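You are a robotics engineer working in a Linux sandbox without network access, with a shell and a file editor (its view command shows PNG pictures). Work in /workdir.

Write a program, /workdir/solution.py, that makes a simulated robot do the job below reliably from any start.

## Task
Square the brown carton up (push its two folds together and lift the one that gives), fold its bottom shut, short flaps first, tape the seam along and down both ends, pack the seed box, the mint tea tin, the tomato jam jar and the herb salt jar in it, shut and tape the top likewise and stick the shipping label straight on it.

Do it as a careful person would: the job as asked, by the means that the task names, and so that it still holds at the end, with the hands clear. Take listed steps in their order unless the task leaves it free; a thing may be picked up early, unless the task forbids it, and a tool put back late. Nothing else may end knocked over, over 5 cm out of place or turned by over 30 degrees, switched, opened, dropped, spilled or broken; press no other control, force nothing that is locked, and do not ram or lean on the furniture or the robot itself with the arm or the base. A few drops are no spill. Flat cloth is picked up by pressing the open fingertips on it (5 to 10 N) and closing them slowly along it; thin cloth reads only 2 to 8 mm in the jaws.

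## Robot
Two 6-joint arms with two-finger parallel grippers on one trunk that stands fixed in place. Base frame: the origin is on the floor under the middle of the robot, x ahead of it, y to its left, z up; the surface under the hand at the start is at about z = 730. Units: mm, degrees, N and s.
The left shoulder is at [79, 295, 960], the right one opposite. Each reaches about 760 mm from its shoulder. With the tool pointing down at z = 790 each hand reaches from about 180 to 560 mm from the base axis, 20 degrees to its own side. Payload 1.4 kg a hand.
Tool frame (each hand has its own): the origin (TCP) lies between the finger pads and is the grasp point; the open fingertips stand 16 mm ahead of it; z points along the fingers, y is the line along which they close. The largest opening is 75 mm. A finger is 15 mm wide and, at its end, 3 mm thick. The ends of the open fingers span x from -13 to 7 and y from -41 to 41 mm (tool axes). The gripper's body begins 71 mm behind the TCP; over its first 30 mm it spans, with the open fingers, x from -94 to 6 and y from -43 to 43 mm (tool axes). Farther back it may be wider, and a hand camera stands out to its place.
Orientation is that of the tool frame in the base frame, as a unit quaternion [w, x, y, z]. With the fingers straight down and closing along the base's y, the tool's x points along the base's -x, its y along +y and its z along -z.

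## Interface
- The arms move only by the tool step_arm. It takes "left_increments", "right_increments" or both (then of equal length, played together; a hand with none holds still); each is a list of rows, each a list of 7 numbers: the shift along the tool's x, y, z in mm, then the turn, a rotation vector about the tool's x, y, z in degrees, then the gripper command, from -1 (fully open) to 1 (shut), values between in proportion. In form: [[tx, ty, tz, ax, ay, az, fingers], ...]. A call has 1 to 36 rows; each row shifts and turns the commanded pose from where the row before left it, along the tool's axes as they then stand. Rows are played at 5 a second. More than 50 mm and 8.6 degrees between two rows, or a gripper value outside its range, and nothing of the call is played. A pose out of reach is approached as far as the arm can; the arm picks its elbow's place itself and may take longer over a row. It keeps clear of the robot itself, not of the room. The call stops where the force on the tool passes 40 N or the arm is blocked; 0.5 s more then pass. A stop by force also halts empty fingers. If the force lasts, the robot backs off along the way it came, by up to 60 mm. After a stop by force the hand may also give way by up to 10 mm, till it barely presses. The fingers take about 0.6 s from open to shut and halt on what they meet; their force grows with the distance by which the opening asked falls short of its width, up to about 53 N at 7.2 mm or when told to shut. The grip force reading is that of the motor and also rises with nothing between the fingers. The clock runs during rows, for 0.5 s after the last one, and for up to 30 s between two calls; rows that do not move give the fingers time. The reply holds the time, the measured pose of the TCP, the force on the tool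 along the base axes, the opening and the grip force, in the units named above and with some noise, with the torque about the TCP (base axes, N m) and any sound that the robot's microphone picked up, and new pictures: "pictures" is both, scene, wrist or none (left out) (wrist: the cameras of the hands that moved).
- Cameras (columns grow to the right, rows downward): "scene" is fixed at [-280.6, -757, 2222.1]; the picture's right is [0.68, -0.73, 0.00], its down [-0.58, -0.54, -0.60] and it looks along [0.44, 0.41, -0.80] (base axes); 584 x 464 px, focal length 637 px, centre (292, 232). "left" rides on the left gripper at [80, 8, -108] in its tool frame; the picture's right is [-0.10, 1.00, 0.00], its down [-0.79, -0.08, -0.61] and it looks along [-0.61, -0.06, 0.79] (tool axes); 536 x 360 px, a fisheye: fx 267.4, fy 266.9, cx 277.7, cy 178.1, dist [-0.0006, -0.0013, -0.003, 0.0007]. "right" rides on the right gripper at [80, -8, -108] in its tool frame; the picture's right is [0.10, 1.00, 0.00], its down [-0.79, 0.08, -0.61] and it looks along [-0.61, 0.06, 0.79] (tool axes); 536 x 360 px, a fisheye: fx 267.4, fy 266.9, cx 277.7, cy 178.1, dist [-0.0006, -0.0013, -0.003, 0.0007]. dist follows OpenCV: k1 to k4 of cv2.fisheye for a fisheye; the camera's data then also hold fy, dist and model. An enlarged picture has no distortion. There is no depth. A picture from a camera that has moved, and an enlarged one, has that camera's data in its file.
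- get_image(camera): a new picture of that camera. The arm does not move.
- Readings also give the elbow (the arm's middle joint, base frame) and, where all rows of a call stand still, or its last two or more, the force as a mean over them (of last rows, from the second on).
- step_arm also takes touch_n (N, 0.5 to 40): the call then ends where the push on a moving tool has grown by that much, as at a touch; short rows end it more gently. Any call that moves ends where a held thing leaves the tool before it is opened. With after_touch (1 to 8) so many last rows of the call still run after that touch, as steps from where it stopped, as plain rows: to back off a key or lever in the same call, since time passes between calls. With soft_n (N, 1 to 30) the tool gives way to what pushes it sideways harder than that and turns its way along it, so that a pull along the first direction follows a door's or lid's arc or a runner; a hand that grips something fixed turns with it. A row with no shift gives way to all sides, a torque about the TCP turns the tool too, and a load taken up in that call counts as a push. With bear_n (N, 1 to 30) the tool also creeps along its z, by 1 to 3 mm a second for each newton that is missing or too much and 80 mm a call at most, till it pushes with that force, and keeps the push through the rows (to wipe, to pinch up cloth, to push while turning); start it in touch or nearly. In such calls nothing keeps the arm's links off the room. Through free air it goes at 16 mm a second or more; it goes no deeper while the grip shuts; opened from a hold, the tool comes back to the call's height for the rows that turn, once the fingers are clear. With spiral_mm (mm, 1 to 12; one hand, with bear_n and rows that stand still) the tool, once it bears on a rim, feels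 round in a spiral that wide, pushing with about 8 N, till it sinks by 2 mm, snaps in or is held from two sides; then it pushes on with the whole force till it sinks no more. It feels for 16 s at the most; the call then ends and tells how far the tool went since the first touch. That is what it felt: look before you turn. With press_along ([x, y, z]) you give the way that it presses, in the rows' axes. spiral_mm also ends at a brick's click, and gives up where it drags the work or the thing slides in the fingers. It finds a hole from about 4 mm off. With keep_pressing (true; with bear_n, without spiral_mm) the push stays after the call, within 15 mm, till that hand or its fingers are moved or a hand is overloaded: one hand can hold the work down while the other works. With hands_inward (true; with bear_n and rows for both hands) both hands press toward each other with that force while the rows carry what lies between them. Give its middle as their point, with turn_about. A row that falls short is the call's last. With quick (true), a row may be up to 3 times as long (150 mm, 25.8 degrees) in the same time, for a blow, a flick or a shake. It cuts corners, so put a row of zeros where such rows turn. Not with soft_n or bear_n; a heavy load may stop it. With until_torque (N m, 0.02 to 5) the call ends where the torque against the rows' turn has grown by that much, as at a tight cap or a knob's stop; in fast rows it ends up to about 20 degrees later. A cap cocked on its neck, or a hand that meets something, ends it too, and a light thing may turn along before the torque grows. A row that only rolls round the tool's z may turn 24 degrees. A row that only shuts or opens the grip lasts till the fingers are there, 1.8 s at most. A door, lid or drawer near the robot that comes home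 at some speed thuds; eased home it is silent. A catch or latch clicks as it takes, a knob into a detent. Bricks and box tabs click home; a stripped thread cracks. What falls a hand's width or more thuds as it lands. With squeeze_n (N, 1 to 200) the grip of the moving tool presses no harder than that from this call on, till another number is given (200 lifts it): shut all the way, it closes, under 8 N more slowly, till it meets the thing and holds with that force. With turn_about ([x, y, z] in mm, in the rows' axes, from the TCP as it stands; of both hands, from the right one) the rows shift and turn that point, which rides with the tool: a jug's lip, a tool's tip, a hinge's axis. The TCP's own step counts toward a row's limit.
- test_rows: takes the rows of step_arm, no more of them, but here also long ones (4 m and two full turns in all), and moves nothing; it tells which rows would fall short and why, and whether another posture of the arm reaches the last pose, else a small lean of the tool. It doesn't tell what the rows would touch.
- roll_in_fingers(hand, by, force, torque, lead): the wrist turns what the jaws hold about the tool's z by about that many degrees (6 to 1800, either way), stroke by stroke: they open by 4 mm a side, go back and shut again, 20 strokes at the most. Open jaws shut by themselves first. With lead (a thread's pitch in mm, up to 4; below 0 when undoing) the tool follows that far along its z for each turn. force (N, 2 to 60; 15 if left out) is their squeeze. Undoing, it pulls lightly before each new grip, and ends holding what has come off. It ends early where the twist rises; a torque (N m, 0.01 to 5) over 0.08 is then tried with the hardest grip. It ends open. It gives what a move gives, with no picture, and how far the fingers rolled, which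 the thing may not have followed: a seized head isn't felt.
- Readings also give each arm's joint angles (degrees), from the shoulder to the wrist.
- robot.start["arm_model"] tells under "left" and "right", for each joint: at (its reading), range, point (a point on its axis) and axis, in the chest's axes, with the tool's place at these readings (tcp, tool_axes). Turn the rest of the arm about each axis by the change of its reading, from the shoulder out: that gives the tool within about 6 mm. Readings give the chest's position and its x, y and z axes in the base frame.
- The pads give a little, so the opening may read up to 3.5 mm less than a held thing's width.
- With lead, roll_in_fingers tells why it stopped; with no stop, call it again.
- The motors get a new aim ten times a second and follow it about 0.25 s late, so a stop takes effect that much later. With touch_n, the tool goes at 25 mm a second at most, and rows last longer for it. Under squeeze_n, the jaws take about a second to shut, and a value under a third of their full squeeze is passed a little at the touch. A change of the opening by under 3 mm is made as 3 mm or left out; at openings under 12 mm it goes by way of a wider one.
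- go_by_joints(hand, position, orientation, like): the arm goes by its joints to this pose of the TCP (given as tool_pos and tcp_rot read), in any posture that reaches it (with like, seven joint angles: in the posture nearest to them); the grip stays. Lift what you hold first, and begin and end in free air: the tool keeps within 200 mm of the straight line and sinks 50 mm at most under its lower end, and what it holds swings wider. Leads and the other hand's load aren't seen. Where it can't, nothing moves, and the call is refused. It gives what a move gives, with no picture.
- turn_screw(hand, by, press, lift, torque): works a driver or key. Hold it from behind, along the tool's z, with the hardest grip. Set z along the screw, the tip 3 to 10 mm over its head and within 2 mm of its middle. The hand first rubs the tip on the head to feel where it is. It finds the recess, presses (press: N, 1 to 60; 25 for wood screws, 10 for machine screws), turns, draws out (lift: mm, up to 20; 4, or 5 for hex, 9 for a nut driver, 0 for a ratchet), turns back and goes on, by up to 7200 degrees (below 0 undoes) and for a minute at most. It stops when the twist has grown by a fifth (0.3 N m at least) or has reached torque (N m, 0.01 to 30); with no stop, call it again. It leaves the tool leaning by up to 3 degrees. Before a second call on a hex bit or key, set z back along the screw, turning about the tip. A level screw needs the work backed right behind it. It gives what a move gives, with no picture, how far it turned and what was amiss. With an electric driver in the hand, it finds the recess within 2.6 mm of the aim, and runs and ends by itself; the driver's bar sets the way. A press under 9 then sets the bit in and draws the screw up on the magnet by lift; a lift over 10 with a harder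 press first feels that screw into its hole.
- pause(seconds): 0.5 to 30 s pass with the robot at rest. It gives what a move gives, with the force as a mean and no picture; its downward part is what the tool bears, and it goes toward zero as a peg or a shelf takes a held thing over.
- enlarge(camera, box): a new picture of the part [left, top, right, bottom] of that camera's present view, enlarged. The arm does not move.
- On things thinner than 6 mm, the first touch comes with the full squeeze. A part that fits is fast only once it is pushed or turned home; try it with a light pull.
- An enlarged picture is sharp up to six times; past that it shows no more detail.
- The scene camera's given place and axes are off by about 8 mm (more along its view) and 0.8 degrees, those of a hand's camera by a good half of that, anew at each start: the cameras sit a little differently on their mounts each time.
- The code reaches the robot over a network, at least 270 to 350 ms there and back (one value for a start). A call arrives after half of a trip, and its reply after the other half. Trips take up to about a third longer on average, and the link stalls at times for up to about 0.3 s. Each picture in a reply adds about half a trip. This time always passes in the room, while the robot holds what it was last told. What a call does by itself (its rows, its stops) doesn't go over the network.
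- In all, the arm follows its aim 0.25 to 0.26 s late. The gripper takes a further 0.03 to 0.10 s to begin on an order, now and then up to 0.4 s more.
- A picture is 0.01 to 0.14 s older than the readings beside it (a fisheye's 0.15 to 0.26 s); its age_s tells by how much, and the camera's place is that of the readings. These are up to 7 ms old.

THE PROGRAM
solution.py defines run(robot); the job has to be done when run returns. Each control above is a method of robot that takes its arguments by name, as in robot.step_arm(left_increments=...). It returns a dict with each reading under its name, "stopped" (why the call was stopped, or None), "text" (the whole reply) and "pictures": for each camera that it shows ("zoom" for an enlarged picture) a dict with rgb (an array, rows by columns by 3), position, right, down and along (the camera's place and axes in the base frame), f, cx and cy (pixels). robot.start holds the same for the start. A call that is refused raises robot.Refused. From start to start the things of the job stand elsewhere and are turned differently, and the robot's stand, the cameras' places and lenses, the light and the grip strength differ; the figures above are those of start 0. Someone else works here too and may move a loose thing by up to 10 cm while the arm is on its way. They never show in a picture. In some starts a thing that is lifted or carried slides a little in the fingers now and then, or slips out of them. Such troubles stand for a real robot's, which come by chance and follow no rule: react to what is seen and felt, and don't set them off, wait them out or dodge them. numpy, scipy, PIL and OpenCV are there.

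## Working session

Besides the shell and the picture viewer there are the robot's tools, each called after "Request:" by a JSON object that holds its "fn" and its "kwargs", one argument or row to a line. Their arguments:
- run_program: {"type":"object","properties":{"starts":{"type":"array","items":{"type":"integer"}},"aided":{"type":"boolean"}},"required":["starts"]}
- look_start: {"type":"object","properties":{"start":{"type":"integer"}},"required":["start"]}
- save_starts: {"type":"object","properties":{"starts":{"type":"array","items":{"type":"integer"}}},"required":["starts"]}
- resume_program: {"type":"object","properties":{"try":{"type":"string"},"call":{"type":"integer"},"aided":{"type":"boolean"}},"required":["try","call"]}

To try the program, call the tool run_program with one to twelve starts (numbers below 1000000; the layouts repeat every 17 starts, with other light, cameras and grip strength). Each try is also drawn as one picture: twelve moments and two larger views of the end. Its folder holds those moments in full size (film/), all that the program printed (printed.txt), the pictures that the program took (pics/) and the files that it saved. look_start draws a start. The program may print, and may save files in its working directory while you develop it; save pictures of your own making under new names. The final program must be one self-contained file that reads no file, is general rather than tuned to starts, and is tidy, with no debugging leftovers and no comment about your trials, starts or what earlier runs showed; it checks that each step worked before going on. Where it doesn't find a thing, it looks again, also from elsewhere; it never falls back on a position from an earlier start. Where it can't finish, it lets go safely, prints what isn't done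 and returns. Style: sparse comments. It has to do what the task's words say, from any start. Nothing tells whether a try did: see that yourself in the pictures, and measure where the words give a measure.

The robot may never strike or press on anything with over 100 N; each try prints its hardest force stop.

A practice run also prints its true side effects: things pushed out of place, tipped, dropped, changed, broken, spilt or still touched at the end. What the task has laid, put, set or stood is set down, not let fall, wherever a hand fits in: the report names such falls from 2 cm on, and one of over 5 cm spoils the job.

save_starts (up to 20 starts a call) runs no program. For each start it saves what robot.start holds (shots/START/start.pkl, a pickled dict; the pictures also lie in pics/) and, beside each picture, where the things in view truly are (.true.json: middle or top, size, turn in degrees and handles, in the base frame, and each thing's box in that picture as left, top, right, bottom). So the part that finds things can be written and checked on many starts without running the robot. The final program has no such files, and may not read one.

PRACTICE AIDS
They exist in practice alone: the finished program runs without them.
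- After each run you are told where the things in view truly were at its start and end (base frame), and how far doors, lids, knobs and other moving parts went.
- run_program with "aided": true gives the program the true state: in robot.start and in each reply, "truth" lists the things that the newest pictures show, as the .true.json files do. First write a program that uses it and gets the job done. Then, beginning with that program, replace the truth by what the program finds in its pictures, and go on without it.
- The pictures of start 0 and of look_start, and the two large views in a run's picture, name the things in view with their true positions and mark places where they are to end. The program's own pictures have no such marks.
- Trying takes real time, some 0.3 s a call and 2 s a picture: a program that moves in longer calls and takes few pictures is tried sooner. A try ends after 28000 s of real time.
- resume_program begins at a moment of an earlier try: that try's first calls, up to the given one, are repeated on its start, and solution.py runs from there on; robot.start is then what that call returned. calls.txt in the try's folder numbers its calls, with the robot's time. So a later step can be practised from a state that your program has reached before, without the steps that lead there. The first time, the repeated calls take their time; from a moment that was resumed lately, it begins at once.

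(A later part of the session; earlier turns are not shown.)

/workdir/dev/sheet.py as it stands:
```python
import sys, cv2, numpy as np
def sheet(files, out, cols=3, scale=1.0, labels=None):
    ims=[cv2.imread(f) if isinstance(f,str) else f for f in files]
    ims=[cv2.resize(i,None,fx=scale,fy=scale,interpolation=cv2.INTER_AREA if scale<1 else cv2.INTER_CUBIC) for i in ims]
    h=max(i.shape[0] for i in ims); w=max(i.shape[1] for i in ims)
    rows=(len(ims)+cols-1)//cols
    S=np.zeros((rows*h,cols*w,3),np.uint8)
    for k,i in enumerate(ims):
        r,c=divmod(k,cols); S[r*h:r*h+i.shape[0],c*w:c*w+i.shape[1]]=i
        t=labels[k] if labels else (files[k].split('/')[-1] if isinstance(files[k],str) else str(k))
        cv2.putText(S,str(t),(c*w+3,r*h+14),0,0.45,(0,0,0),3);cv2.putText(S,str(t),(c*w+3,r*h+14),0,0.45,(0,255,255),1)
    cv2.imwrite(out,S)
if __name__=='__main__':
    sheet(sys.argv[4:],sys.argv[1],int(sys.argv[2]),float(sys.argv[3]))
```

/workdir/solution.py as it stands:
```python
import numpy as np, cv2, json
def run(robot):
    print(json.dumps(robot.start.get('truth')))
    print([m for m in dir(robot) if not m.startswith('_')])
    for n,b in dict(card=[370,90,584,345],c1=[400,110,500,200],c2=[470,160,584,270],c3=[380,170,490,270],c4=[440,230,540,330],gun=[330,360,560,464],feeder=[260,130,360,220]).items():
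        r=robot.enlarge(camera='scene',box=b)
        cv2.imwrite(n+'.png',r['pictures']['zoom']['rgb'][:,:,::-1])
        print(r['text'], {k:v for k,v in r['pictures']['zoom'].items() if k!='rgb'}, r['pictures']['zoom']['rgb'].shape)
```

Request:
{"fn": "run_program", "kwargs": {
  "starts": [8],
  "aided": true
}}

```text
start 8: the program ran to its end; ended at 4 s after 7 calls; force stops 0; side effects: none; picture: runs/002_start8/film.png
truly, at the start (base frame, mm): seed box middle [498.0, 88.0, 745.0], turned 154.0 degrees; brown carton inside top [415.0, -137.0, 813.0], turned -90.0 degrees; mint tea tin middle [384.0, 212.0, 762.0], turned -20.0 degrees; tomato jam jar middle [361.0, 18.0, 761.0], turned 155.0 degrees; herb salt jar middle [469.0, 184.0, 759.0], turned -72.0 degrees; shipping label middle [595.0, 128.0, 805.0], turned -90.0 degrees; brown carton left bottom flap middle [373.0, -102.0, 738.0], turned to 0.0 degrees (shut 90.0, open 0.0); brown carton front bottom flap middle [369.0, -137.0, 732.0], turned to 0.0 degrees (shut 90.0, open 0.0); brown carton left wall middle [460.0, -102.0, 738.0], turned to 2.0 degrees (shut 90.0, open 0.0); brown carton back bottom flap middle [369.0, -297.0, 741.0], turned to 0.0 degrees (shut 90.0, open 0.0); brown carton right bottom flap middle [373.0, -332.0, 735.0], turned to -0.0 degrees (shut 90.0, open 0.0); label feeder middle [621.0, 128.0, 767.0], turned -90.0 degrees; brown carton back wall middle [460.0, -297.0, 741.0], turned to 178.0 degrees (shut 90.0, open 0.0); brown carton left top flap middle [547.0, -102.0, 738.0], turned to 0.0 degrees (shut 90.0, open 0.0); brown carton front top flap middle [551.0, -137.0, 732.0], turned to 0.0 degrees (shut 90.0, open 0.0); brown carton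 right wall middle [460.0, -332.0, 735.0], turned to 2.0 degrees (shut 90.0, open 0.0)
truly, at the end (base frame, mm): seed box middle [498.0, 88.0, 745.0], turned 154.0 degrees; brown carton inside top [415.0, -137.0, 813.0], turned -90.0 degrees; mint tea tin middle [384.0, 212.0, 762.0], turned -20.0 degrees; tomato jam jar middle [361.0, 18.0, 761.0], turned 155.0 degrees; herb salt jar middle [469.0, 184.0, 759.0], turned -72.0 degrees; shipping label middle [595.0, 128.0, 805.0], turned -90.0 degrees; brown carton left bottom flap middle [373.0, -102.0, 738.0], turned to 0.0 degrees (shut 90.0, open 0.0); brown carton front bottom flap middle [369.0, -137.0, 732.0], turned to 0.0 degrees (shut 90.0, open 0.0); brown carton left wall middle [460.0, -102.0, 738.0], turned to 2.0 degrees (shut 90.0, open 0.0); brown carton back bottom flap middle [369.0, -297.0, 741.0], turned to 0.0 degrees (shut 90.0, open 0.0); brown carton right bottom flap middle [373.0, -332.0, 735.0], turned to -0.0 degrees (shut 90.0, open 0.0); label feeder middle [621.0, 128.0, 767.0], turned -90.0 degrees; brown carton back wall middle [460.0, -297.0, 741.0], turned to 178.0 degrees (shut 90.0, open 0.0); brown carton left top flap middle [547.0, -102.0, 738.0], turned to 0.0 degrees (shut 90.0, open 0.0); brown carton front top flap middle [551.0, -137.0, 732.0], turned to 0.0 degrees (shut 90.0, open 0.0); brown carton right wall middle [460.0, -332.0, 735.0], turned to 2.0 degrees (shut 90.0, open 0.0)
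truly, parts that move: brown carton left bottom flap turns from 90 (shut) to 0 (open) degrees: 0 at the start, 0 to 0 on the way, 0 at the end; brown carton front bottom flap turns from 90 (shut) to 0 (open) degrees: 0 at the start, 0 to 0 on the way, 0 at the end; brown carton left wall turns from 90 (shut) to 0 (open) degrees: 2 at the start, 2 to 2 on the way, 2 at the end; brown carton back bottom flap turns from 90 (shut) to 0 (open) degrees: 0 at the start, 0 to 0 on the way, 0 at the end; brown carton right bottom flap turns from 90 (shut) to 0 (open) degrees: -0 at the start, -0 to -0 on the way, -0 at the end; brown carton back wall turns from 90 (shut) to 0 (open) degrees: 178 at the start, 178 to 178 on the way, 178 at the end; brown carton left top flap turns from 90 (shut) to 0 (open) degrees: 0 at the start, 0 to 0 on the way, 0 at the end; brown carton front top flap turns from 90 (shut) to 0 (open) degrees: 0 at the start, 0 to 0 on the way, 0 at the end
 front top flap", "centre": [551.0, -137.0, 732.0], "handles": [[584.0, -137.0, 732.0]], "moves": "turns", "axis": [0.0, -1.0, 0.0], "pivot": [511.0, -137.0, 732.0], "now": 0.0, "shut_open": [90.0, 0.0]}, {"name": "brown carton right wall", "centre": [460.0, -332.0, 735.0], "moves": "turns", "axis": [-1.0, 0.0, 0.0], "pivot": [460.0, -252.0, 733.0], "now": 2.0, "shut_open": [90.0, 0.0]}]
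['Refused', 'start']
1.82 times; it has an f, cx and cy of its own {'position': array([   56.4, -1046.1,  1617.9]), 'right': array([ 0.898 , -0.4401,  0.    ]), 'down': array([-0.2714, -0.5538, -0.7871]), 'along': array([ 0.3464,  0.7068, -0.6168]), 'f': 1159.8, 'cx': 52.7, 'cy': 258.4, 'age_s': 0.112} (464, 584, 3)
5.16 times; it has an f, cx and cy of its own {'position': array([   56.4, -1046.1,  1617.9]), 'right': array([ 0.898 , -0.4401,  0.    ]), 'down': array([-0.2714, -0.5538, -0.7871]), 'along': array([ 0.3464,  0.7068, -0.6168]), 'f': 3286.2, 'cx': -522.6, 'cy': 629.0, 'age_s': 0.101} (464, 584, 3)
4.22 times; it has an f, cx and cy of its own {'position': array([   56.4, -1046.1,  1617.9]), 'right': array([ 0.898 , -0.4401,  0.    ]), 'down': array([-0.2714, -0.5538, -0.7871]), 'along': array([ 0.3464,  0.7068, -0.6168]), 'f': 2688.7, 'cx': -647.7, 'cy': 303.7, 'age_s': 0.099} (464, 584, 3)
4.64 times; it has an f, cx and cy of its own {'position': array([   56.4, -1046.1,  1617.9]), 'right': array([ 0.898 , -0.4401,  0.    ]), 'down': array([-0.2714, -0.5538, -0.7871]), 'along': array([ 0.3464,  0.7068, -0.6168]), 'f': 2957.6, 'cx': -371.5, 'cy': 287.7, 'age_s': 0.128} (464, 584, 3)
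4.64 times; it has an f, cx and cy of its own {'position': array([   56.4, -1046.1,  1617.9]), 'right': array([ 0.898 , -0.4401,  0.    ]), 'down': array([-0.2714, -0.5538, -0.7871]), 'along': array([ 0.3464,  0.7068, -0.6168]), 'f': 2957.6, 'cx': -626.7, 'cy': 9.3, 'age_s': 0.129} (464, 584, 3)
2.54 times; it has an f, cx and cy of its own {'position': array([   56.4, -1046.1,  1617.9]), 'right': array([ 0.898 , -0.4401,  0.    ]), 'down': array([-0.2714, -0.5538, -0.7871]), 'along': array([ 0.3464,  0.7068, -0.6168]), 'f': 1618.5, 'cx': -96.5, 'cy': -125.1, 'age_s': 0.114} (464, 584, 3)
5.16 times; it has an f, cx and cy of its own {'position': array([   56.4, -1046.1,  1617.9]), 'right': array([ 0.898 , -0.4401,  0.    ]), 'down': array([-0.2714, -0.5538, -0.7871]), 'along': array([ 0.3464,  0.7068, -0.6168]), 'f': 3286.2, 'cx': 199.2, 'cy': 525.9, 'age_s': 0.106} (464, 584, 3)
```

```bash
cd /workdir; ls -R runs/002_start8; cat runs/002_start8/calls.txt; cd runs/002_start8; python3 /workdir/dev/sheet.py /workdir/dev/v/a.png 3 1 card.png c1.png c2.png c3.png c4.png gun.png feeder.png
```

```text
runs/002_start8:
c1.png
c2.png
c3.png
c4.png
calls.txt
card.png
feeder.png
film
film.png
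gun.png
pics
printed.txt
solution.py

runs/002_start8/film:
00_0s.png
01_0s.png
02_0s.png
03_0s.png
04_0s.png
05_0s.png
06_4s.png
07_4s.png
08_4s.png
09_4s.png
10_4s.png
11_4s.png

runs/002_start8/pics:
000_left.json
000_left.png
000_right.json
000_right.png
000_scene.json
000_scene.png
001_zoom.json
001_zoom.png
002_zoom.json
002_zoom.png
003_zoom.json
003_zoom.png
004_zoom.json
004_zoom.png
005_zoom.json
005_zoom.png
006_zoom.json
006_zoom.png
007_zoom.json
007_zoom.png
1 0.3 s enlarge
2 0.8 s enlarge
3 1.4 s enlarge
4 2.0 s enlarge
5 2.5 s enlarge
6 3.2 s enlarge
7 3.7 s enlarge
```

View /workdir/dev/v/a.png

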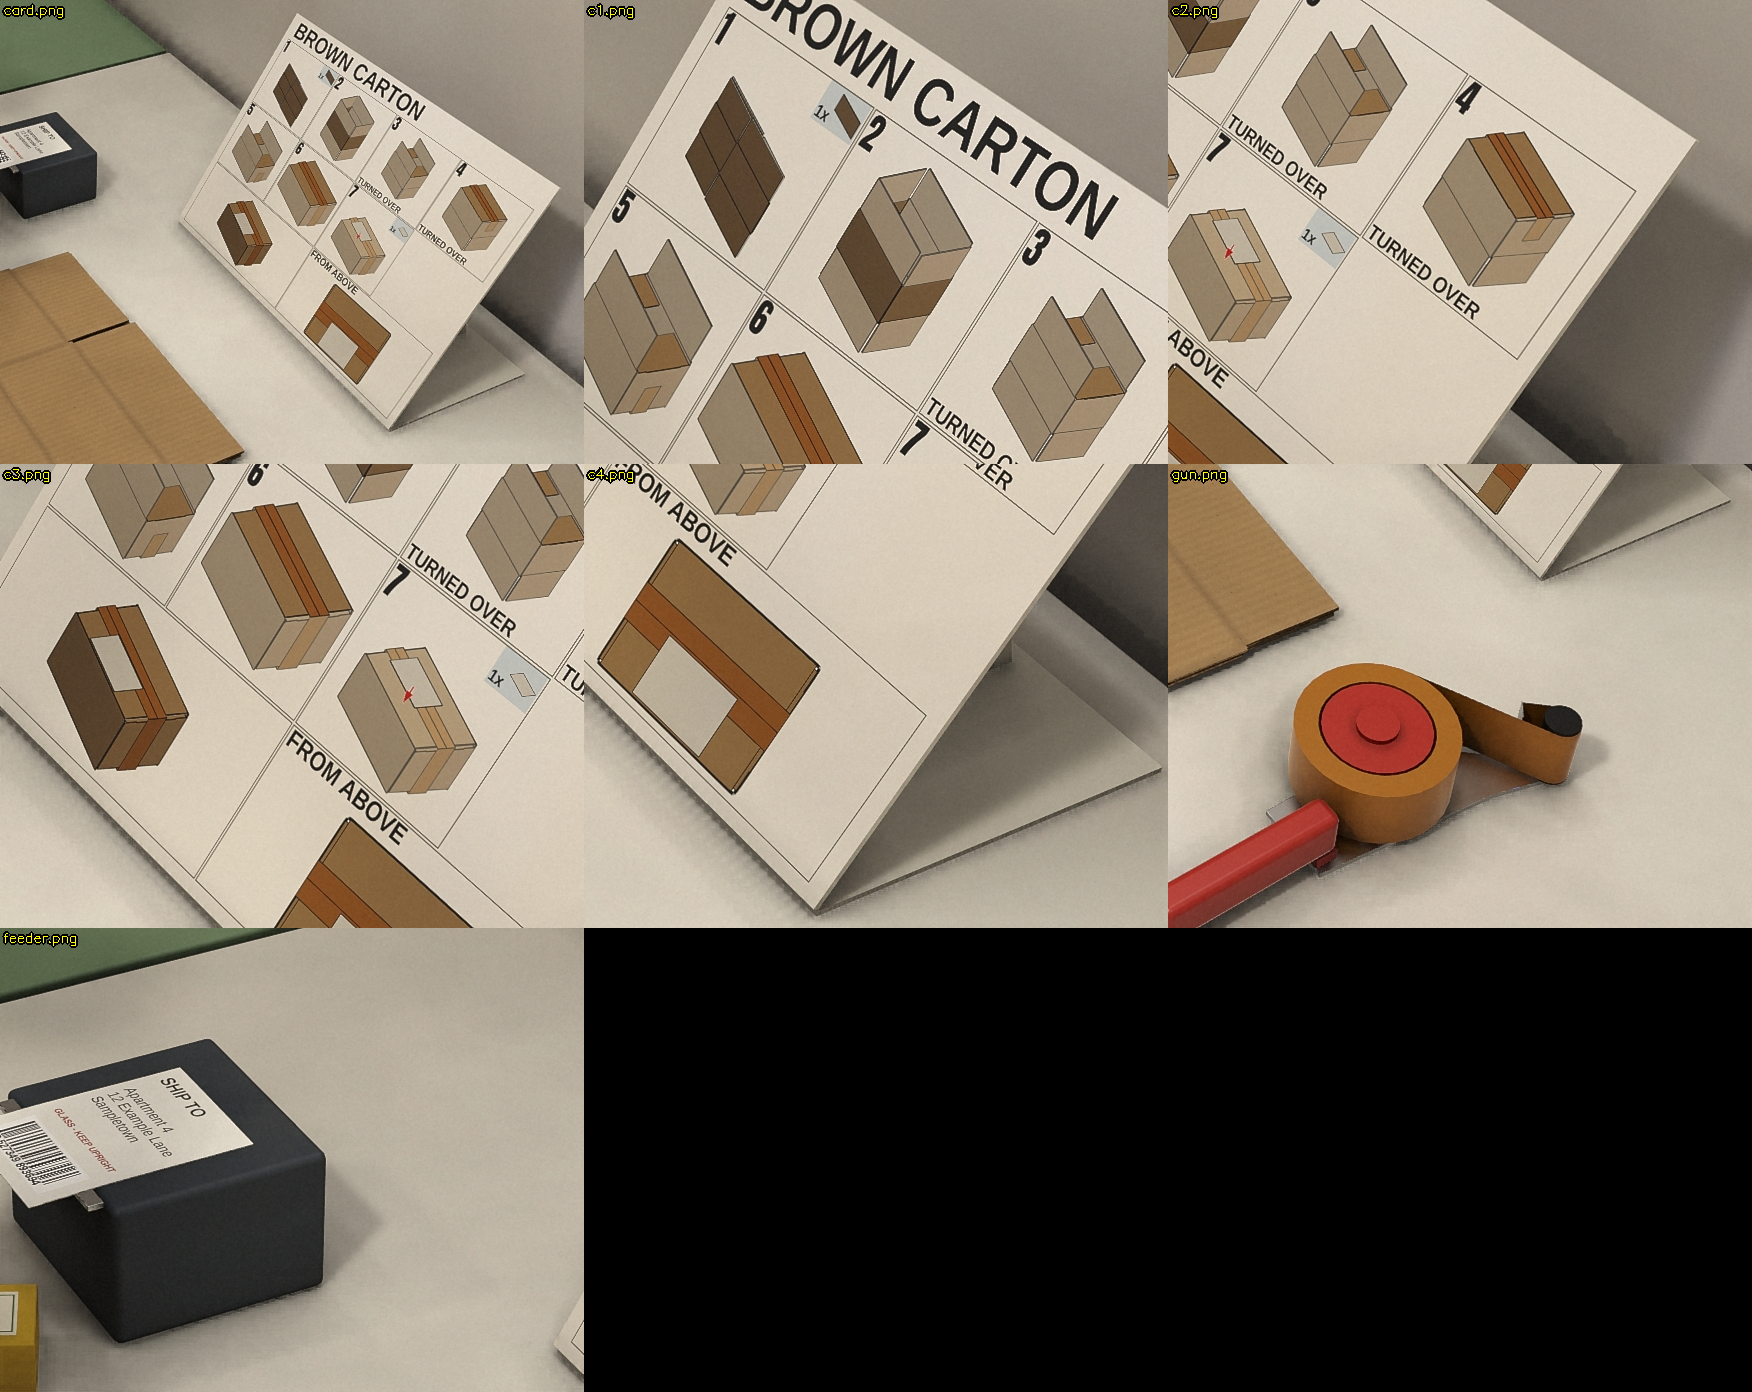

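```bash
cd /workdir; python3 -c "
import pickle, numpy as np
np.set_printoptions(precision=3,suppress=True,linewidth=150)
for i in range(17):
    s=pickle.load(open(f'shots/{i}/start.pkl','rb'))
    p=s['pictures']
    print(i,s['left_tool_pos'],s['right_tool_pos'],s['chest position'],'scene',p['scene']['position'],p['scene']['f'],p['left']['f'],p['right']['f'],p['left']['cx'],p['left']['cy'])
from scipy.spatial.transform import Rotation as Rot
for i in (0,1,5):
  s=pickle.load(open(f'shots/{i}/start.pkl','rb'))
  for h in ('left','right'):
    m=s['arm_model'][h]
    # bring to reference angles
    ref=np.array([0,0,0,90,0,90,0.])
    R=np.eye(3);t=np.zeros(3);out=[]
    for j in range(7):
        a=np.array(m['axis'][j]);p=np.array(m['point'][j])
        out.append((R@p+t,R@a))
        if j==2: continue
        Rj=Rot.from_rotvec(a/np.linalg.norm(a)*np.radians(ref[j]-m['at'][j])).as_matrix()
        t=R@(p-Rj@p)+t;R=R@Rj
    print(h); 
    if i==0:
      for o in out: print('  ',o[0],o[1])
    print('  tcp',R@np.array(m['tcp'])+t,(R@np.array(m['tool_axes']).T).T.ravel())
"; grep -h -o '"name": "[^"]*"' shots/*/pics/*.true.json | sort | uniq -c
```

```text
0 [327.3, 223.2, 962.6] [270.5, -35.7, 963.3] [0.0, -0.1, 959.9] scene [-280.6 -757.  2222.1] 637.4 267.4 267.4 277.7 178.1
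1 [282.9, 425.7, 961.2] [318.3, -234.5, 962.8] [0.3, 0.1, 960.0] scene [  68.8 -794.9 1461. ] 464.7 267.4 267.4 277.7 178.1
2 [270.6, 445.5, 962.8] [302.6, -142.1, 1009.0] [-0.0, 0.1, 960.1] scene [ 241.  -802.8 1455.1] 474.1 267.4 267.4 277.7 178.1
3 [369.4, 251.7, 962.9] [271.8, -23.3, 994.6] [0.1, 0.2, 960.1] scene [ 252.1 -679.5 1505. ] 506.3 267.4 267.4 277.7 178.1
4 [302.8, 144.7, 962.7] [311.3, -122.6, 962.8] [-0.1, -0.0, 959.9] scene [ 149.8 -802.5 1424.2] 478.9 267.4 267.4 277.7 178.1
5 [340.7, 202.8, 962.5] [318.5, -101.2, 963.1] [0.1, 0.0, 960.0] scene [  -30.1 -1249.1  1910.7] 637.4 267.4 267.4 277.7 178.1
6 [350.4, 184.5, 962.7] [322.8, -90.4, 963.0] [-0.1, 0.1, 960.0] scene [ 369.  -803.9 1443. ] 499.5 267.4 267.4 277.7 178.1
7 [285.3, 420.3, 959.3] [369.6, -202.2, 963.1] [0.0, -0.1, 960.0] scene [ 246.1 -702.3 1577.5] 451.0 267.4 267.4 277.7 178.1
8 [301.5, 143.7, 962.9] [257.3, -95.7, 1005.7] [-0.0, 0.1, 959.9] scene [   56.4 -1046.1  1617.9] 637.4 267.4 267.4 277.7 178.1
9 [272.3, 442.6, 985.3] [345.9, -191.2, 963.3] [0.1, -0.3, 960.0] scene [  153.6 -1035.3  1610.1] 637.4 267.4 267.4 277.7 178.1
10 [301.6, 387.4, 958.4] [326.7, -336.9, 1005.7] [0.0, 0.0, 960.2] scene [ -74.8  411.9 1698.1] 568.1 267.4 267.4 277.7 178.1
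11 [251.0, 473.7, 962.3] [262.0, -80.6, 1001.8] [0.0, 0.1, 960.0] scene [ 190.7  639.3 1642. ] 637.4 267.4 267.4 277.7 178.1
12 [345.2, 249.8, 962.7] [271.3, -42.4, 985.9] [0.1, 0.1, 960.0] scene [ 254.8 -680.4 1485. ] 567.9 267.4 267.4 277.7 178.1
13 [306.9, 135.7, 962.5] [320.1, -100.0, 963.0] [-0.2, -0.3, 960.0] scene [ 134.8   12.7 1766.2] 460.7 267.4 267.4 277.7 178.1
14 [316.8, 104.8, 963.1] [351.1, -180.8, 962.8] [0.0, -0.2, 960.0] scene [ 200.  -750.4 1541.8] 462.2 267.4 267.4 277.7 178.1
15 [300.9, 145.3, 963.8] [312.5, -117.6, 964.1] [0.1, -0.2, 959.9] scene [  -15.9 -1237.6  1987.3] 637.4 267.4 267.4 277.7 178.1
16 [322.1, 97.0, 962.7] [352.5, -178.9, 963.1] [-0.0, -0.0, 959.9] scene [-132.7 -955.6 1709.1] 637.4 267.4 267.4 277.7 178.1
left
   [ 60.  300.  -40.9] [ 0.  0. -1.]
   [ 79.985 300.022   0.   ] [0. 1. 0.]
   [ 79.985 300.022   0.   ] [0. 0. 0.]
   [ 80.014 299.937 263.976] [ 0.  1. -0.]
   [325.032 299.966 324.021] [ 0.  1. -0.]
   [399.037 300.032 363.521] [ 0. -0.  1.]
   [434.335 299.96  324.006] [-1.  0.  0.]
  tcp [565.31  299.937 279.929] [-0. -0. -1.  0.  1. -0.  1. -0. -0.]
right
   [  60.  -300.   -40.9] [0. 0. 1.]
   [  80.014 -299.985    0.   ] [-0.  1.  0.]
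   [  80.014 -299.985    0.   ] [0. 0. 0.]
   [  79.989 -299.947  264.034] [-0.  1.  0.]
   [ 324.962 -299.974  324.025] [-0.  1.  0.]
   [ 399.025 -300.012  363.491] [ 0.  0. -1.]
   [ 434.266 -299.979  324.081] [ 1.  0. -0.]
  tcp [ 565.251 -300.01   280.035] [-0.  0. -1. -0.  1.  0.  1.  0. -0.]
left
  tcp [565.271 300.016 279.965] [-0. -0. -1.  0.  1. -0.  1.  0. -0.]
right
  tcp [ 565.323 -300.031  279.958] [-0. -0. -1.  0.  1. -0.  1.  0. -0.]
left
  tcp [565.287 300.025 279.987] [-0. -0. -1. -0.  1. -0.  1.  0. -0.]
right
  tcp [ 565.251 -299.995  279.981] [ 0.  0. -1.  0.  1.  0.  1. -0.  0.]
     51 "name": "brown carton back bottom flap"
     21 "name": "brown carton back top flap"
     51 "name": "brown carton back wall"
     51 "name": "brown carton front bottom flap"
     45 "name": "brown carton front top flap"
     51 "name": "brown carton inside"
     51 "name": "brown carton left bottom flap"
     51 "name": "brown carton left top flap"
     51 "name": "brown carton left wall"
     30 "name": "brown carton right bottom flap"
     24 "name": "brown carton right wall"
     45 "name": "brown carton"
     51 "name": "herb salt jar"
     21 "name": "label feeder"
     51 "name": "mint tea tin"
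     51 "name": "seed box"
     51 "name": "shipping label"
     51 "name": "tomato jam jar"
     15 "name": "wooden tray"
```

```bash
cd /workdir; cat > dev/kin.py <<'E'
import numpy as np, cv2
from scipy.spatial.transform import Rotation as Rot

X, Y, Z = np.eye(3)
SIDE = {'left': 1.0, 'right': -1.0}
Q_LOW = np.array([-148.0, -88.0, 2.0, -88.0, 2.0, -118.0])
Q_HIGH = np.array([173.0, 118.0, 175.0, 88.0, 178.0, 118.0])


def vec(*a):
    return np.array(a, float)


def unit(v):
    v = np.asarray(v, float)
    return v / np.linalg.norm(v)


def rot(axis, deg):
    return Rot.from_rotvec(unit(axis) * np.radians(deg)).as_matrix()


def rotvec(R):
    return np.degrees(Rot.from_matrix(R).as_rotvec())


def from_rotvec(v):
    return Rot.from_rotvec(np.radians(v)).as_matrix()


def pose(p, R=None):
    T = np.eye(4)
    T[:3, 3] = p
    if R is not None:
        T[:3, :3] = R
    return T


def inv(T):
    return pose(-T[:3, :3].T @ T[:3, 3], T[:3, :3].T)


def apply(T, p):
    return np.asarray(p, float) @ T[:3, :3].T + T[:3, 3]


def aim(z, x):
    z = unit(z)
    x = unit(x - z * (z @ x))
    return np.column_stack([x, np.cross(z, x), z])


def chain(hand, q):
    s = SIDE[hand]
    points = [(60, 300 * s, 919), (80, 300 * s, 960), (80, 300 * s, 1224), (325, 300 * s, 1284), (399, 300 * s, 1284), (434, 300 * s, 1284)]
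    axes = [-s * Z, Y, Y, Y, s * Z, -s * X]
    T, out = np.eye(4), []
    for p, a, d in zip(points, axes, np.asarray(q) - vec(0, 0, 90, 0, 90, 0)):
        out.append((apply(T, p), T[:3, :3] @ a))
        R = rot(a, d)
        T = T @ pose(vec(*p) - R @ p, R)
    return T @ pose((565.3, 300 * s, 1240), aim(X, -Z)), out


def solve_arm(hand, T):
    s = SIDE[hand]
    x, z = T[:3, 0], T[:3, 2]
    w = T[:3, 3] - 166.3 * z - 44 * x - vec(60, 300 * s, 960)
    az = np.arctan2(w[1], w[0])
    out, n = vec(np.cos(az), np.sin(az), 0), vec(-np.sin(az), np.cos(az), 0)
    pitch = np.arctan2(-z[2], z @ out)
    if pitch < -np.pi / 2:
        pitch += 2 * np.pi
    d = out * np.cos(pitch) - Z * np.sin(pitch)
    up = np.cross(d, n)
    yaw = np.degrees(np.arcsin(np.clip(z @ n, -1, 1)))
    roll = np.degrees(np.arctan2(np.cross(-up, x) @ z, -up @ x))
    r, h = (w - 74 * d) @ out - 20, (w - 74 * d)[2]
    reach = np.hypot(r, h)
    bend = np.arccos(np.clip((reach ** 2 - 264 ** 2 - 252.24 ** 2) / (2 * 264 * 252.24), -1, 1))
    q2 = np.degrees(np.arctan2(r, h) - np.arctan2(252.24 * np.sin(bend), 264 + 252.24 * np.cos(bend)))
    q3 = np.degrees(bend) + 13.76
    q = vec(-s * np.degrees(az), q2, q3, np.degrees(pitch) - q2 - q3 + 90, 90 + s * yaw, -s * roll)
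    return q, min((q - Q_LOW).min(), (Q_HIGH - q).min(), (516 - reach) / 2)
E
python3 -c "
import sys; sys.path.insert(0,'dev')
from kin import *
import pickle
np.set_printoptions(precision=2,suppress=True)
for i in (0,1,7):
  s=pickle.load(open(f'shots/{i}/start.pkl','rb'))
  for h in SIDE:
    q=np.delete(s[h+'_joint angles'],2)
    T,_=chain(h,q); print(T[:3,3],s[h+'_tool_pos'],q,solve_arm(h,T))
rng=np.random.default_rng(0)
for k in range(5):
  q=rng.uniform([-60,-20,20,-80,10,-110],[60,90,150,80,170,110])
  for h in SIDE: print(q,solve_arm(h,chain(h,q)[0]))
"
cat > /tmp/t.py <<'E'
def meas(r,h):
    w,x,y,z=r[h+'_tcp_rot']
    return pose(r[h+'_tool_pos'],Rot.from_quat([x,y,z,w]).as_matrix())
def run(robot):
    np.set_printoptions(precision=1,suppress=True,linewidth=150)
    T0=meas(robot.start,'right'); C=T0.copy()
    def go(rows,**k):
        nonlocal C
        r=robot.step_arm(right_increments=rows,**k)
        for w in rows: C=C@pose(w[:3],from_rotvec(w[3:6]))
        M=meas(r,'right')
        print(r['clock'],M[:3,3],'err',M[:3,3]-C[:3,3],rotvec(M[:3,:3]@C[:3,:3].T),r['right_force'],r['right_width'],r['stopped'])
        return r
    r=go([[0,0,0,0,0,0,-1]]); print(r['text']); print(r.keys())
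    for k in range(3): go([[0,0,0,0,0,0,-1]])
    for k in range(2):
        go([[-20,0,0,0,0,0,-1]]*5); go([[0,0,0,0,0,0,-1]])
        go([[0,-20,0,0,0,0,-1]]*5); go([[0,0,0,0,0,0,-1]])
        go([[0,0,20,0,0,0,-1]]*5); go([[0,0,0,0,0,0,-1]])
        go([[20,20,-20,0,0,0,-1]]*5); go([[0,0,0,0,0,0,-1]])
    for k in range(8): go([[0,0,2,0,0,0,-1]])
    for k in range(8): go([[0,0,-2,0,0,0,-1]])
    for k in range(8): go([[0,-2,0,0,0,0,-1]])
    for k in range(8): go([[0,2,0,0,0,0,-1]])
    print(robot.test_rows(right_increments=[[-600,0,0,0,0,0,0]])['text'])
    print(robot.pause(seconds=1)['text'])
E
cat dev/kin.py /tmp/t.py > solution.py
```

```text
[327.47 222.8  962.63] [327.3, 223.2, 962.6] [14.  10.3 97.2 72.  90.  13.4] (array([14. , 10.3, 97.2, 72. , 90. , 13.4]), np.float64(15.999215799619847))
[270.47 -35.78 962.81] [270.5, -35.7, 963.3] [46.  20.8 83.8 75.1 89.7 45.3] (array([46. , 20.8, 83.8, 75.1, 89.7, 45.3]), np.float64(12.89921776638623))
[282.65 425.56 961.19] [282.9, 425.7, 961.2] [-25.    5.4 103.3  71.6  90.5 -24.5] (array([-25. ,   5.4, 103.3,  71.6,  90.5, -24.5]), np.float64(16.39921495194092))
[ 318.43 -234.44  962.76] [318.3, -234.5, 962.8] [ 12.1   7.9 100.   71.7  89.6  11.5] (array([ 12.1,   7.9, 100. ,  71.7,  89.6,  11.5]), np.float64(16.29921540911218))
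[284.95 420.23 959.08] [285.3, 420.3, 959.3] [-23.9   5.7 103.5  71.4  90.5 -23.2] (array([-23.9,   5.7, 103.5,  71.4,  90.5, -23.2]), np.float64(16.599214924277774))
[ 369.38 -202.14  962.9 ] [369.6, -202.2, 963.1] [15.4 20.6 84.  75.  89.7 14.9] (array([15.4, 20.6, 84. , 75. , 89.7, 14.9]), np.float64(12.999217735114755))
[ 16.44   9.68  25.33 -77.36 140.12  90.81] (array([ 16.44,   9.68,  25.33, 282.65, 140.12,  90.81]), np.float64(-194.64516807341306))
[ 16.44   9.68  25.33 -77.36 140.12  90.81] (array([ 16.44,   9.68,  25.33, 282.65, 140.12,  90.81]), np.float64(-194.64516807341306))
[  12.8    60.24   90.67   69.61  140.54 -109.4 ] (array([  12.8 ,   60.24,   90.67,   69.61,  140.54, -109.4 ]), np.float64(8.602470037432596))
[  12.8    60.24   90.67   69.61  140.54 -109.4 ] (array([  12.8 ,   60.24,   90.67,   69.61,  140.54, -109.4 ]), np.float64(8.602470037432596))
[ 42.89 -16.31 114.86 -51.9  148.11   9.12] (array([ 42.89, -16.31, 114.85, -51.89, 148.11,   9.12]), np.float64(29.89137242401813))
[ 42.89 -16.31 114.86 -51.9  148.11   9.12] (array([ 42.89, -16.31, 114.85, -51.89, 148.11,   9.12]), np.float64(29.89137242401813))
[-24.03  26.5   23.68 -60.11 117.3   32.38] (array([-24.03,  26.5 ,  23.68, 299.89, 117.3 ,  32.38]), np.float64(-211.8860640430011))
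[-24.03  26.5   23.68 -60.11 117.3   32.38] (array([-24.03,  26.5 ,  23.68, 299.89, 117.3 ,  32.38]), np.float64(-211.8860640430011))
[ 13.85  22.2  149.64  76.93 119.69  33.1 ] (array([ 13.85,  22.2 , 149.64,  76.93, 119.69,  33.1 ]), np.float64(11.065552513163482))
[ 13.85  22.2  149.64  76.93 119.69  33.1 ] (array([ 13.85,  22.2 , 149.64,  76.93, 119.69,  33.1 ]), np.float64(11.065552513163482))
```

Request:
{"fn": "run_program", "kwargs": {
  "starts": [4]
}}

```text
start 4: the program ran to its end; ended at 61 s after 54 calls; force stops 0; side effects: none; picture: runs/003_start4/film.png
truly, at the start (base frame, mm): brown carton middle [410.0, -137.0, 732.0], turned -90.0 degrees; seed box middle [415.0, 60.0, 745.0], turned -82.0 degrees; brown carton inside top [365.0, -137.0, 813.0], turned -90.0 degrees; mint tea tin middle [280.0, 249.0, 762.0], turned 134.0 degrees; tomato jam jar middle [281.0, 71.0, 761.0], turned -89.0 degrees; herb salt jar middle [371.0, 170.0, 759.0], turned 123.0 degrees; shipping label middle [545.0, 128.0, 805.0], turned -90.0 degrees; brown carton left bottom flap middle [323.0, -102.0, 738.0], turned to 0.0 degrees (shut 90.0, open 0.0); brown carton front bottom flap middle [319.0, -137.0, 732.0], turned to 0.0 degrees (shut 90.0, open 0.0); brown carton left wall middle [410.0, -102.0, 738.0], turned to 2.0 degrees (shut 90.0, open 0.0); brown carton back bottom flap middle [319.0, -297.0, 741.0], turned to 0.0 degrees (shut 90.0, open 0.0); brown carton left top flap middle [497.0, -102.0, 738.0], turned to 0.0 degrees (shut 90.0, open 0.0); brown carton back wall middle [410.0, -297.0, 741.0], turned to 178.0 degrees (shut 90.0, open 0.0); brown carton front top flap middle [501.0, -137.0, 732.0], turned to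 0.0 degrees (shut 90.0, open 0.0); brown carton right bottom flap middle [323.0, -332.0, 735.0], turned to -0.0 degrees (shut 90.0, open 0.0); brown carton right wall middle [410.0, -332.0, 735.0], turned to 2.0 degrees (shut 90.0, open 0.0)
truly, at the end (base frame, mm): brown carton middle [410.0, -137.0, 732.0], turned -90.0 degrees; seed box middle [415.0, 60.0, 745.0], turned -82.0 degrees; brown carton inside top [365.0, -137.0, 813.0], turned -90.0 degrees; mint tea tin middle [280.0, 249.0, 762.0], turned 134.0 degrees; tomato jam jar middle [281.0, 71.0, 761.0], turned -89.0 degrees; herb salt jar middle [371.0, 170.0, 759.0], turned 123.0 degrees; shipping label middle [545.0, 128.0, 805.0], turned -90.0 degrees; brown carton left bottom flap middle [323.0, -102.0, 738.0], turned to 0.0 degrees (shut 90.0, open 0.0); brown carton front bottom flap middle [319.0, -137.0, 732.0], turned to 0.0 degrees (shut 90.0, open 0.0); brown carton left wall middle [410.0, -102.0, 738.0], turned to 2.0 degrees (shut 90.0, open 0.0); brown carton back bottom flap middle [319.0, -297.0, 741.0], turned to 0.0 degrees (shut 90.0, open 0.0); brown carton left top flap middle [497.0, -102.0, 738.0], turned to 0.0 degrees (shut 90.0, open 0.0); brown carton back wall middle [410.0, -297.0, 741.0], turned to 178.0 degrees (shut 90.0, open 0.0); brown carton front top flap middle [501.0, -137.0, 732.0], turned to 0.0 degrees (shut 90.0, open 0.0); brown carton right bottom flap middle [323.0, -332.0, 735.0], turned to -0.0 degrees (shut 90.0, open 0.0); brown carton right wall middle [410.0, -332.0, 735.0], turned to 2.0 degrees (shut 90.0, open 0.0)
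truly, parts that move: brown carton left bottom flap turns from 90 (shut) to 0 (open) degrees: 0 at the start, 0 to 0 on the way, 0 at the end; brown carton front bottom flap turns from 90 (shut) to 0 (open) degrees: 0 at the start, 0 to 0 on the way, 0 at the end; brown carton left wall turns from 90 (shut) to 0 (open) degrees: 2 at the start, 2 to 2 on the way, 2 at the end; brown carton back bottom flap turns from 90 (shut) to 0 (open) degrees: 0 at the start, 0 to 0 on the way, 0 at the end; brown carton left top flap turns from 90 (shut) to 0 (open) degrees: 0 at the start, 0 to 0 on the way, 0 at the end; brown carton back wall turns from 90 (shut) to 0 (open) degrees: 178 at the start, 178 to 178 on the way, 178 at the end; brown carton front top flap turns from 90 (shut) to 0 (open) degrees: 0 at the start, 0 to 0 on the way, 0 at the end; brown carton right bottom flap turns from 90 (shut) to 0 (open) degrees: -0 at the start, -0 to -0 on the way, -0 at the end
2.5  961.5] err [ 0.7  0.1 -1.3] [ 0.1 -0.1  0.3] [-1.8, -0.6, -1.6] 75.1 None
43.9 [ 311.9 -123.6  961.7] err [ 0.6  1.  -1.1] [-0.  -0.   0.2] [2.7, 1.9, 1.4] 75.1 None
45.0 [ 312.7 -125.8  961.9] err [ 1.4  0.8 -0.9] [ 0.   0.  -0.1] [2.0, 2.0, 1.0] 75.1 None
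46.0 [ 312.4 -127.6  962.1] err [ 1.   1.  -0.7] [ 0.   0.  -0.3] [2.5, 1.8, 1.0] 75.1 None
47.0 [ 312.1 -129.3  962.2] err [ 0.7  1.3 -0.6] [ 0.   0.  -0.3] [2.6, 1.2, 0.5] 75.1 None
48.0 [ 312.6 -131.3  962.4] err [ 1.2  1.3 -0.4] [ 0.   0.  -0.5] [2.1, 2.0, 1.4] 75.1 None
49.0 [ 312.2 -133.1  962.4] err [ 0.8  1.5 -0.4] [ 0.   0.  -0.3] [1.1, 2.0, 0.9] 75.1 None
50.1 [ 312.  -135.8  962. ] err [ 0.6  0.8 -0.7] [-0.1  0.2 -0.3] [2.4, 1.3, 1.4] 75.1 None
51.1 [ 311.4 -137.7  962.4] err [-0.1  0.9 -0.3] [-0.1  0.2 -0.3] [1.8, 0.7, -0.4] 75.1 None
52.1 [ 310.4 -136.8  962.1] err [-1.  -0.2 -0.6] [-0.1  0.2 -0.1] [2.6, 0.0, 0.6] 75.1 None
53.1 [ 310.5 -135.6  962.7] err [-0.9 -1.  -0.1] [-0.1  0.1 -0. ] [-0.7, -0.9, -0.5] 75.1 None
54.1 [ 311.1 -133.8  962.9] err [-0.3 -1.2  0.1] [-0.  -0.   0.3] [-2.2, -2.2, -0.7] 75.1 None
55.1 [ 310.8 -131.2  962.9] err [-0.6 -0.6  0.1] [-0.  -0.   0.5] [-1.8, -2.5, -1.4] 75.1 None
56.1 [ 310.9 -129.   963.2] err [-0.5 -0.4  0.4] [ 0.1 -0.   0.5] [-2.6, -1.6, -1.9] 75.1 None
57.1 [ 311.1 -127.2  963.2] err [-0.2 -0.6  0.4] [ 0.1 -0.1  0.3] [-2.3, -1.7, -0.6] 75.1 None
58.1 [ 311.2 -125.4  963.5] err [-0.1 -0.8  0.7] [ 0.2 -0.1  0.3] [-2.6, -1.2, -1.1] 75.1 None
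59.1 [ 311.8 -123.3  963.6] err [ 0.5 -0.7  0.8] [ 0.2 -0.2  0.3] [-2.4, -1.7, -1.2] 75.1 None
right hand would fall short: row 1 (row 1: joint 4 at its end (1 is at the shoulder); short by 480.0 mm and 0.0 degrees; no clear posture reaches the last pose from here)
clock: 61.3
left_tool_pos: [302.7, 144.8, 962.5]
left_tcp_rot: [0.003, 0.004, 1.0, 0.0]
left_force: [0.9, -0.7, 0.2]
left_mean force: [-0.07, -0.11, 0.01]
left_ft_torque: [-0.01, -0.02, 0.04]
left_width: 75.1
left_grasp_force: 0.1
left_joint angles: [28.6, 11.5, 0.0, 95.7, 72.3, 90.2, 28.0]
left_elbow: [124.1, 264.9, 1219.0]
right_tool_pos: [311.9, -123.2, 963.7]
right_tcp_rot: [0.005, -0.008, 1.0, 0.004]
right_force: [-1.7, -2.6, 0.4]
right_mean force: [-2.13, -1.71, -1.01]
right_ft_torque: [0.02, 0.02, 0.01]
right_width: 75.1
right_grasp_force: 0.1
right_joint angles: [31.0, 15.4, 0.0, 90.7, 73.2, 90.0, 30.0]
right_elbow: [137.0, -253.9, 1215.2]
chest position: [-0.1, -0.0, 959.9]
chest axes: [[1.0, 0.0, 0.0], [0.0, 1.0, 0.0], [0.0, 0.0, 1.0]]
```

```bash
cd /workdir; grep -v '^left\|^right_\|^chest' runs/003_start4/printed.txt | head -36; sed -i 's/if pitch < -np.pi \/ 2:/if pitch < -np.pi * 0.75:/' dev/kin.py
```

```text
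0.9 [ 311.2 -122.6  962.8] err [-0.1  0.   0. ] [0. 0. 0.] [0.1, -0.1, 0.5] 75.1 None
clock: 0.9
right joints allow a turn about the tool's z of: [90.0, -160.0]
dict_keys(['stopped', 'text', 'clock', 'left_tool_pos', 'left_tcp_rot', 'left_force', 'left_mean force', 'left_ft_torque', 'left_width', 'left_grasp_force', 'left_joint angles', 'left_elbow', 'right_tool_pos', 'right_tcp_rot', 'right_force', 'right_mean force', 'right_ft_torque', 'right_width', 'right_grasp_force', 'right_joint angles', 'right_elbow', "right joints allow a turn about the tool's z of", 'chest position', 'chest axes', 'pictures'])
1.9 [ 311.2 -122.6  962.8] err [-0.1  0.   0. ] [0. 0. 0.] [-0.2, -0.4, 0.2] 75.1 None
3.0 [ 311.2 -122.6  962.8] err [-0.1  0.   0. ] [0. 0. 0.] [-0.3, 0.6, 1.2] 75.1 None
4.0 [ 311.2 -122.6  962.8] err [-0.1  0.   0. ] [0. 0. 0.] [-0.5, -0.2, 0.7] 75.1 None
5.8 [ 414.  -120.4  962.6] err [ 2.7  1.2 -0.8] [ 0.4 -1.  -0.6] [-2.9, -0.9, -0.8] 75.1 None
6.8 [ 411.2 -122.   963. ] err [-0.1 -0.4 -0.4] [ 0.  -0.3 -0.5] [-4.0, -1.5, -2.2] 75.1 None
8.6 [ 411.4 -221.9  961.7] err [-0.9 -0.3 -1.3] [-0.6  0.7 -0.8] [3.4, 0.7, 0.3] 75.1 None
9.6 [ 412.1 -222.7  961.9] err [-0.2 -1.1 -1.1] [-0.5  0.3 -0.3] [3.7, 0.8, 0.6] 75.1 None
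11.4 [ 410.7 -222.6  866.2] err [-2.2 -1.4  3.2] [-0.6  0.7 -0.3] [0.1, 0.0, 1.0] 75.1 None
12.4 [ 413.6 -222.   864.9] err [ 0.7 -0.8  1.9] [-0.3 -0.1 -0.3] [0.0, -0.1, 1.8] 75.1 None
14.2 [ 314.8 -123.6  960.4] err [ 3.5 -1.  -2.4] [ 0.2 -0.5  1.1] [0.5, 0.2, -0.9] 75.1 None
15.2 [ 312.2 -124.1  961.1] err [ 0.9 -1.5 -1.7] [-0.1  0.1  0.5] [-0.6, 0.2, -0.4] 75.1 None
17.0 [ 414.5 -120.6  963.8] err [3.2 1.  0.4] [ 0.4 -1.  -0.6] [-3.0, -2.2, -1.4] 75.1 None
18.1 [ 412.1 -121.6  964.3] err [0.8 0.  0.9] [ 0.  -0.3 -0.5] [-4.1, -2.7, -1.6] 75.1 None
19.9 [ 410.8 -222.7  962.3] err [-1.5 -1.1 -0.7] [-0.6  0.7 -0.8] [4.0, 1.2, 1.6] 75.1 None
21.0 [ 411.6 -223.5  962.3] err [-0.7 -1.9 -0.7] [-0.5  0.5 -0.3] [3.3, 1.2, 0.8] 75.1 None
22.8 [ 408.6 -223.1  865.7] err [-4.3 -1.9  2.7] [-0.6  0.7 -0.2] [-0.4, -0.2, 1.2] 75.1 None
23.8 [ 411.6 -222.7  864.7] err [-1.3 -1.5  1.7] [-0.3 -0.  -0.2] [-0.3, -0.6, 1.0] 75.1 None
25.6 [ 314.4 -122.8  960. ] err [ 3.1 -0.2 -2.8] [ 0.3 -0.5  1.1] [0.4, -0.4, -1.7] 75.1 None
26.6 [ 311.4 -122.9  960.9] err [ 0.1 -0.3 -1.9] [-0.1  0.1  0.5] [-0.5, 0.5, -1.5] 75.1 None
27.7 [ 311.4 -122.9  960.5] err [ 0.1 -0.3 -0.3] [-0.1  0.1  0.5] [2.0, 1.0, 1.6] 75.1 None
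28.7 [ 310.2 -123.5  959. ] err [-1.1 -0.9  0.2] [-0.2  0.5  0.5] [1.9, 1.2, 0.9] 75.1 None
29.7 [ 310.8 -123.5  957.8] err [-0.5 -0.9  1. ] [-0.1  0.3  0.3] [2.3, 0.9, 0.5] 75.1 None
30.7 [ 309.3 -123.4  954.6] err [-2.  -0.8 -0.2] [-0.2  0.5  0.5] [1.9, 1.1, 0.2] 75.1 None
31.7 [ 310.2 -123.4  953.4] err [-1.2 -0.8  0.6] [-0.1  0.3  0.5] [2.3, 0.7, 0.7] 75.1 None
32.8 [ 310.5 -123.5  951.9] err [-0.9 -0.9  1.1] [-0.1  0.2  0.3] [1.3, 0.8, 1.1] 75.1 None
33.8 [ 310.3 -123.   950.3] err [-1.1 -0.5  1.5] [-0.1  0.2  0.5] [0.9, 1.0, 1.4] 75.1 None
34.8 [ 310.9 -122.9  948.6] err [-0.5 -0.4  1.8] [-0.   0.1  0.3] [0.3, 0.1, 2.4] 75.1 None
35.8 [ 310.9 -123.   948.7] err [-0.5 -0.5 -0.1] [-0.  -0.   0.3] [-0.7, 0.5, 0.3] 75.1 None
36.8 [ 311.3 -122.8  949.3] err [-0.1 -0.2 -1.5] [-0.  -0.   0.3] [-0.5, -0.6, -1.3] 75.1 None
37.8 [ 311.9 -122.7  951.8] err [ 0.5 -0.1 -1. ] [ 0.1 -0.1  0.3] [-1.6, -0.3, -1.8] 75.1 None
38.8 [ 312.  -122.7  953.6] err [ 0.7 -0.1 -1.2] [ 0.1 -0.1  0.3] [-0.9, 0.2, -2.2] 75.1 None
39.9 [ 312.1 -122.4  955.9] err [ 0.8  0.2 -0.9] [ 0.1 -0.1  0.3] [-1.0, -0.4, -1.2] 75.1 None
```

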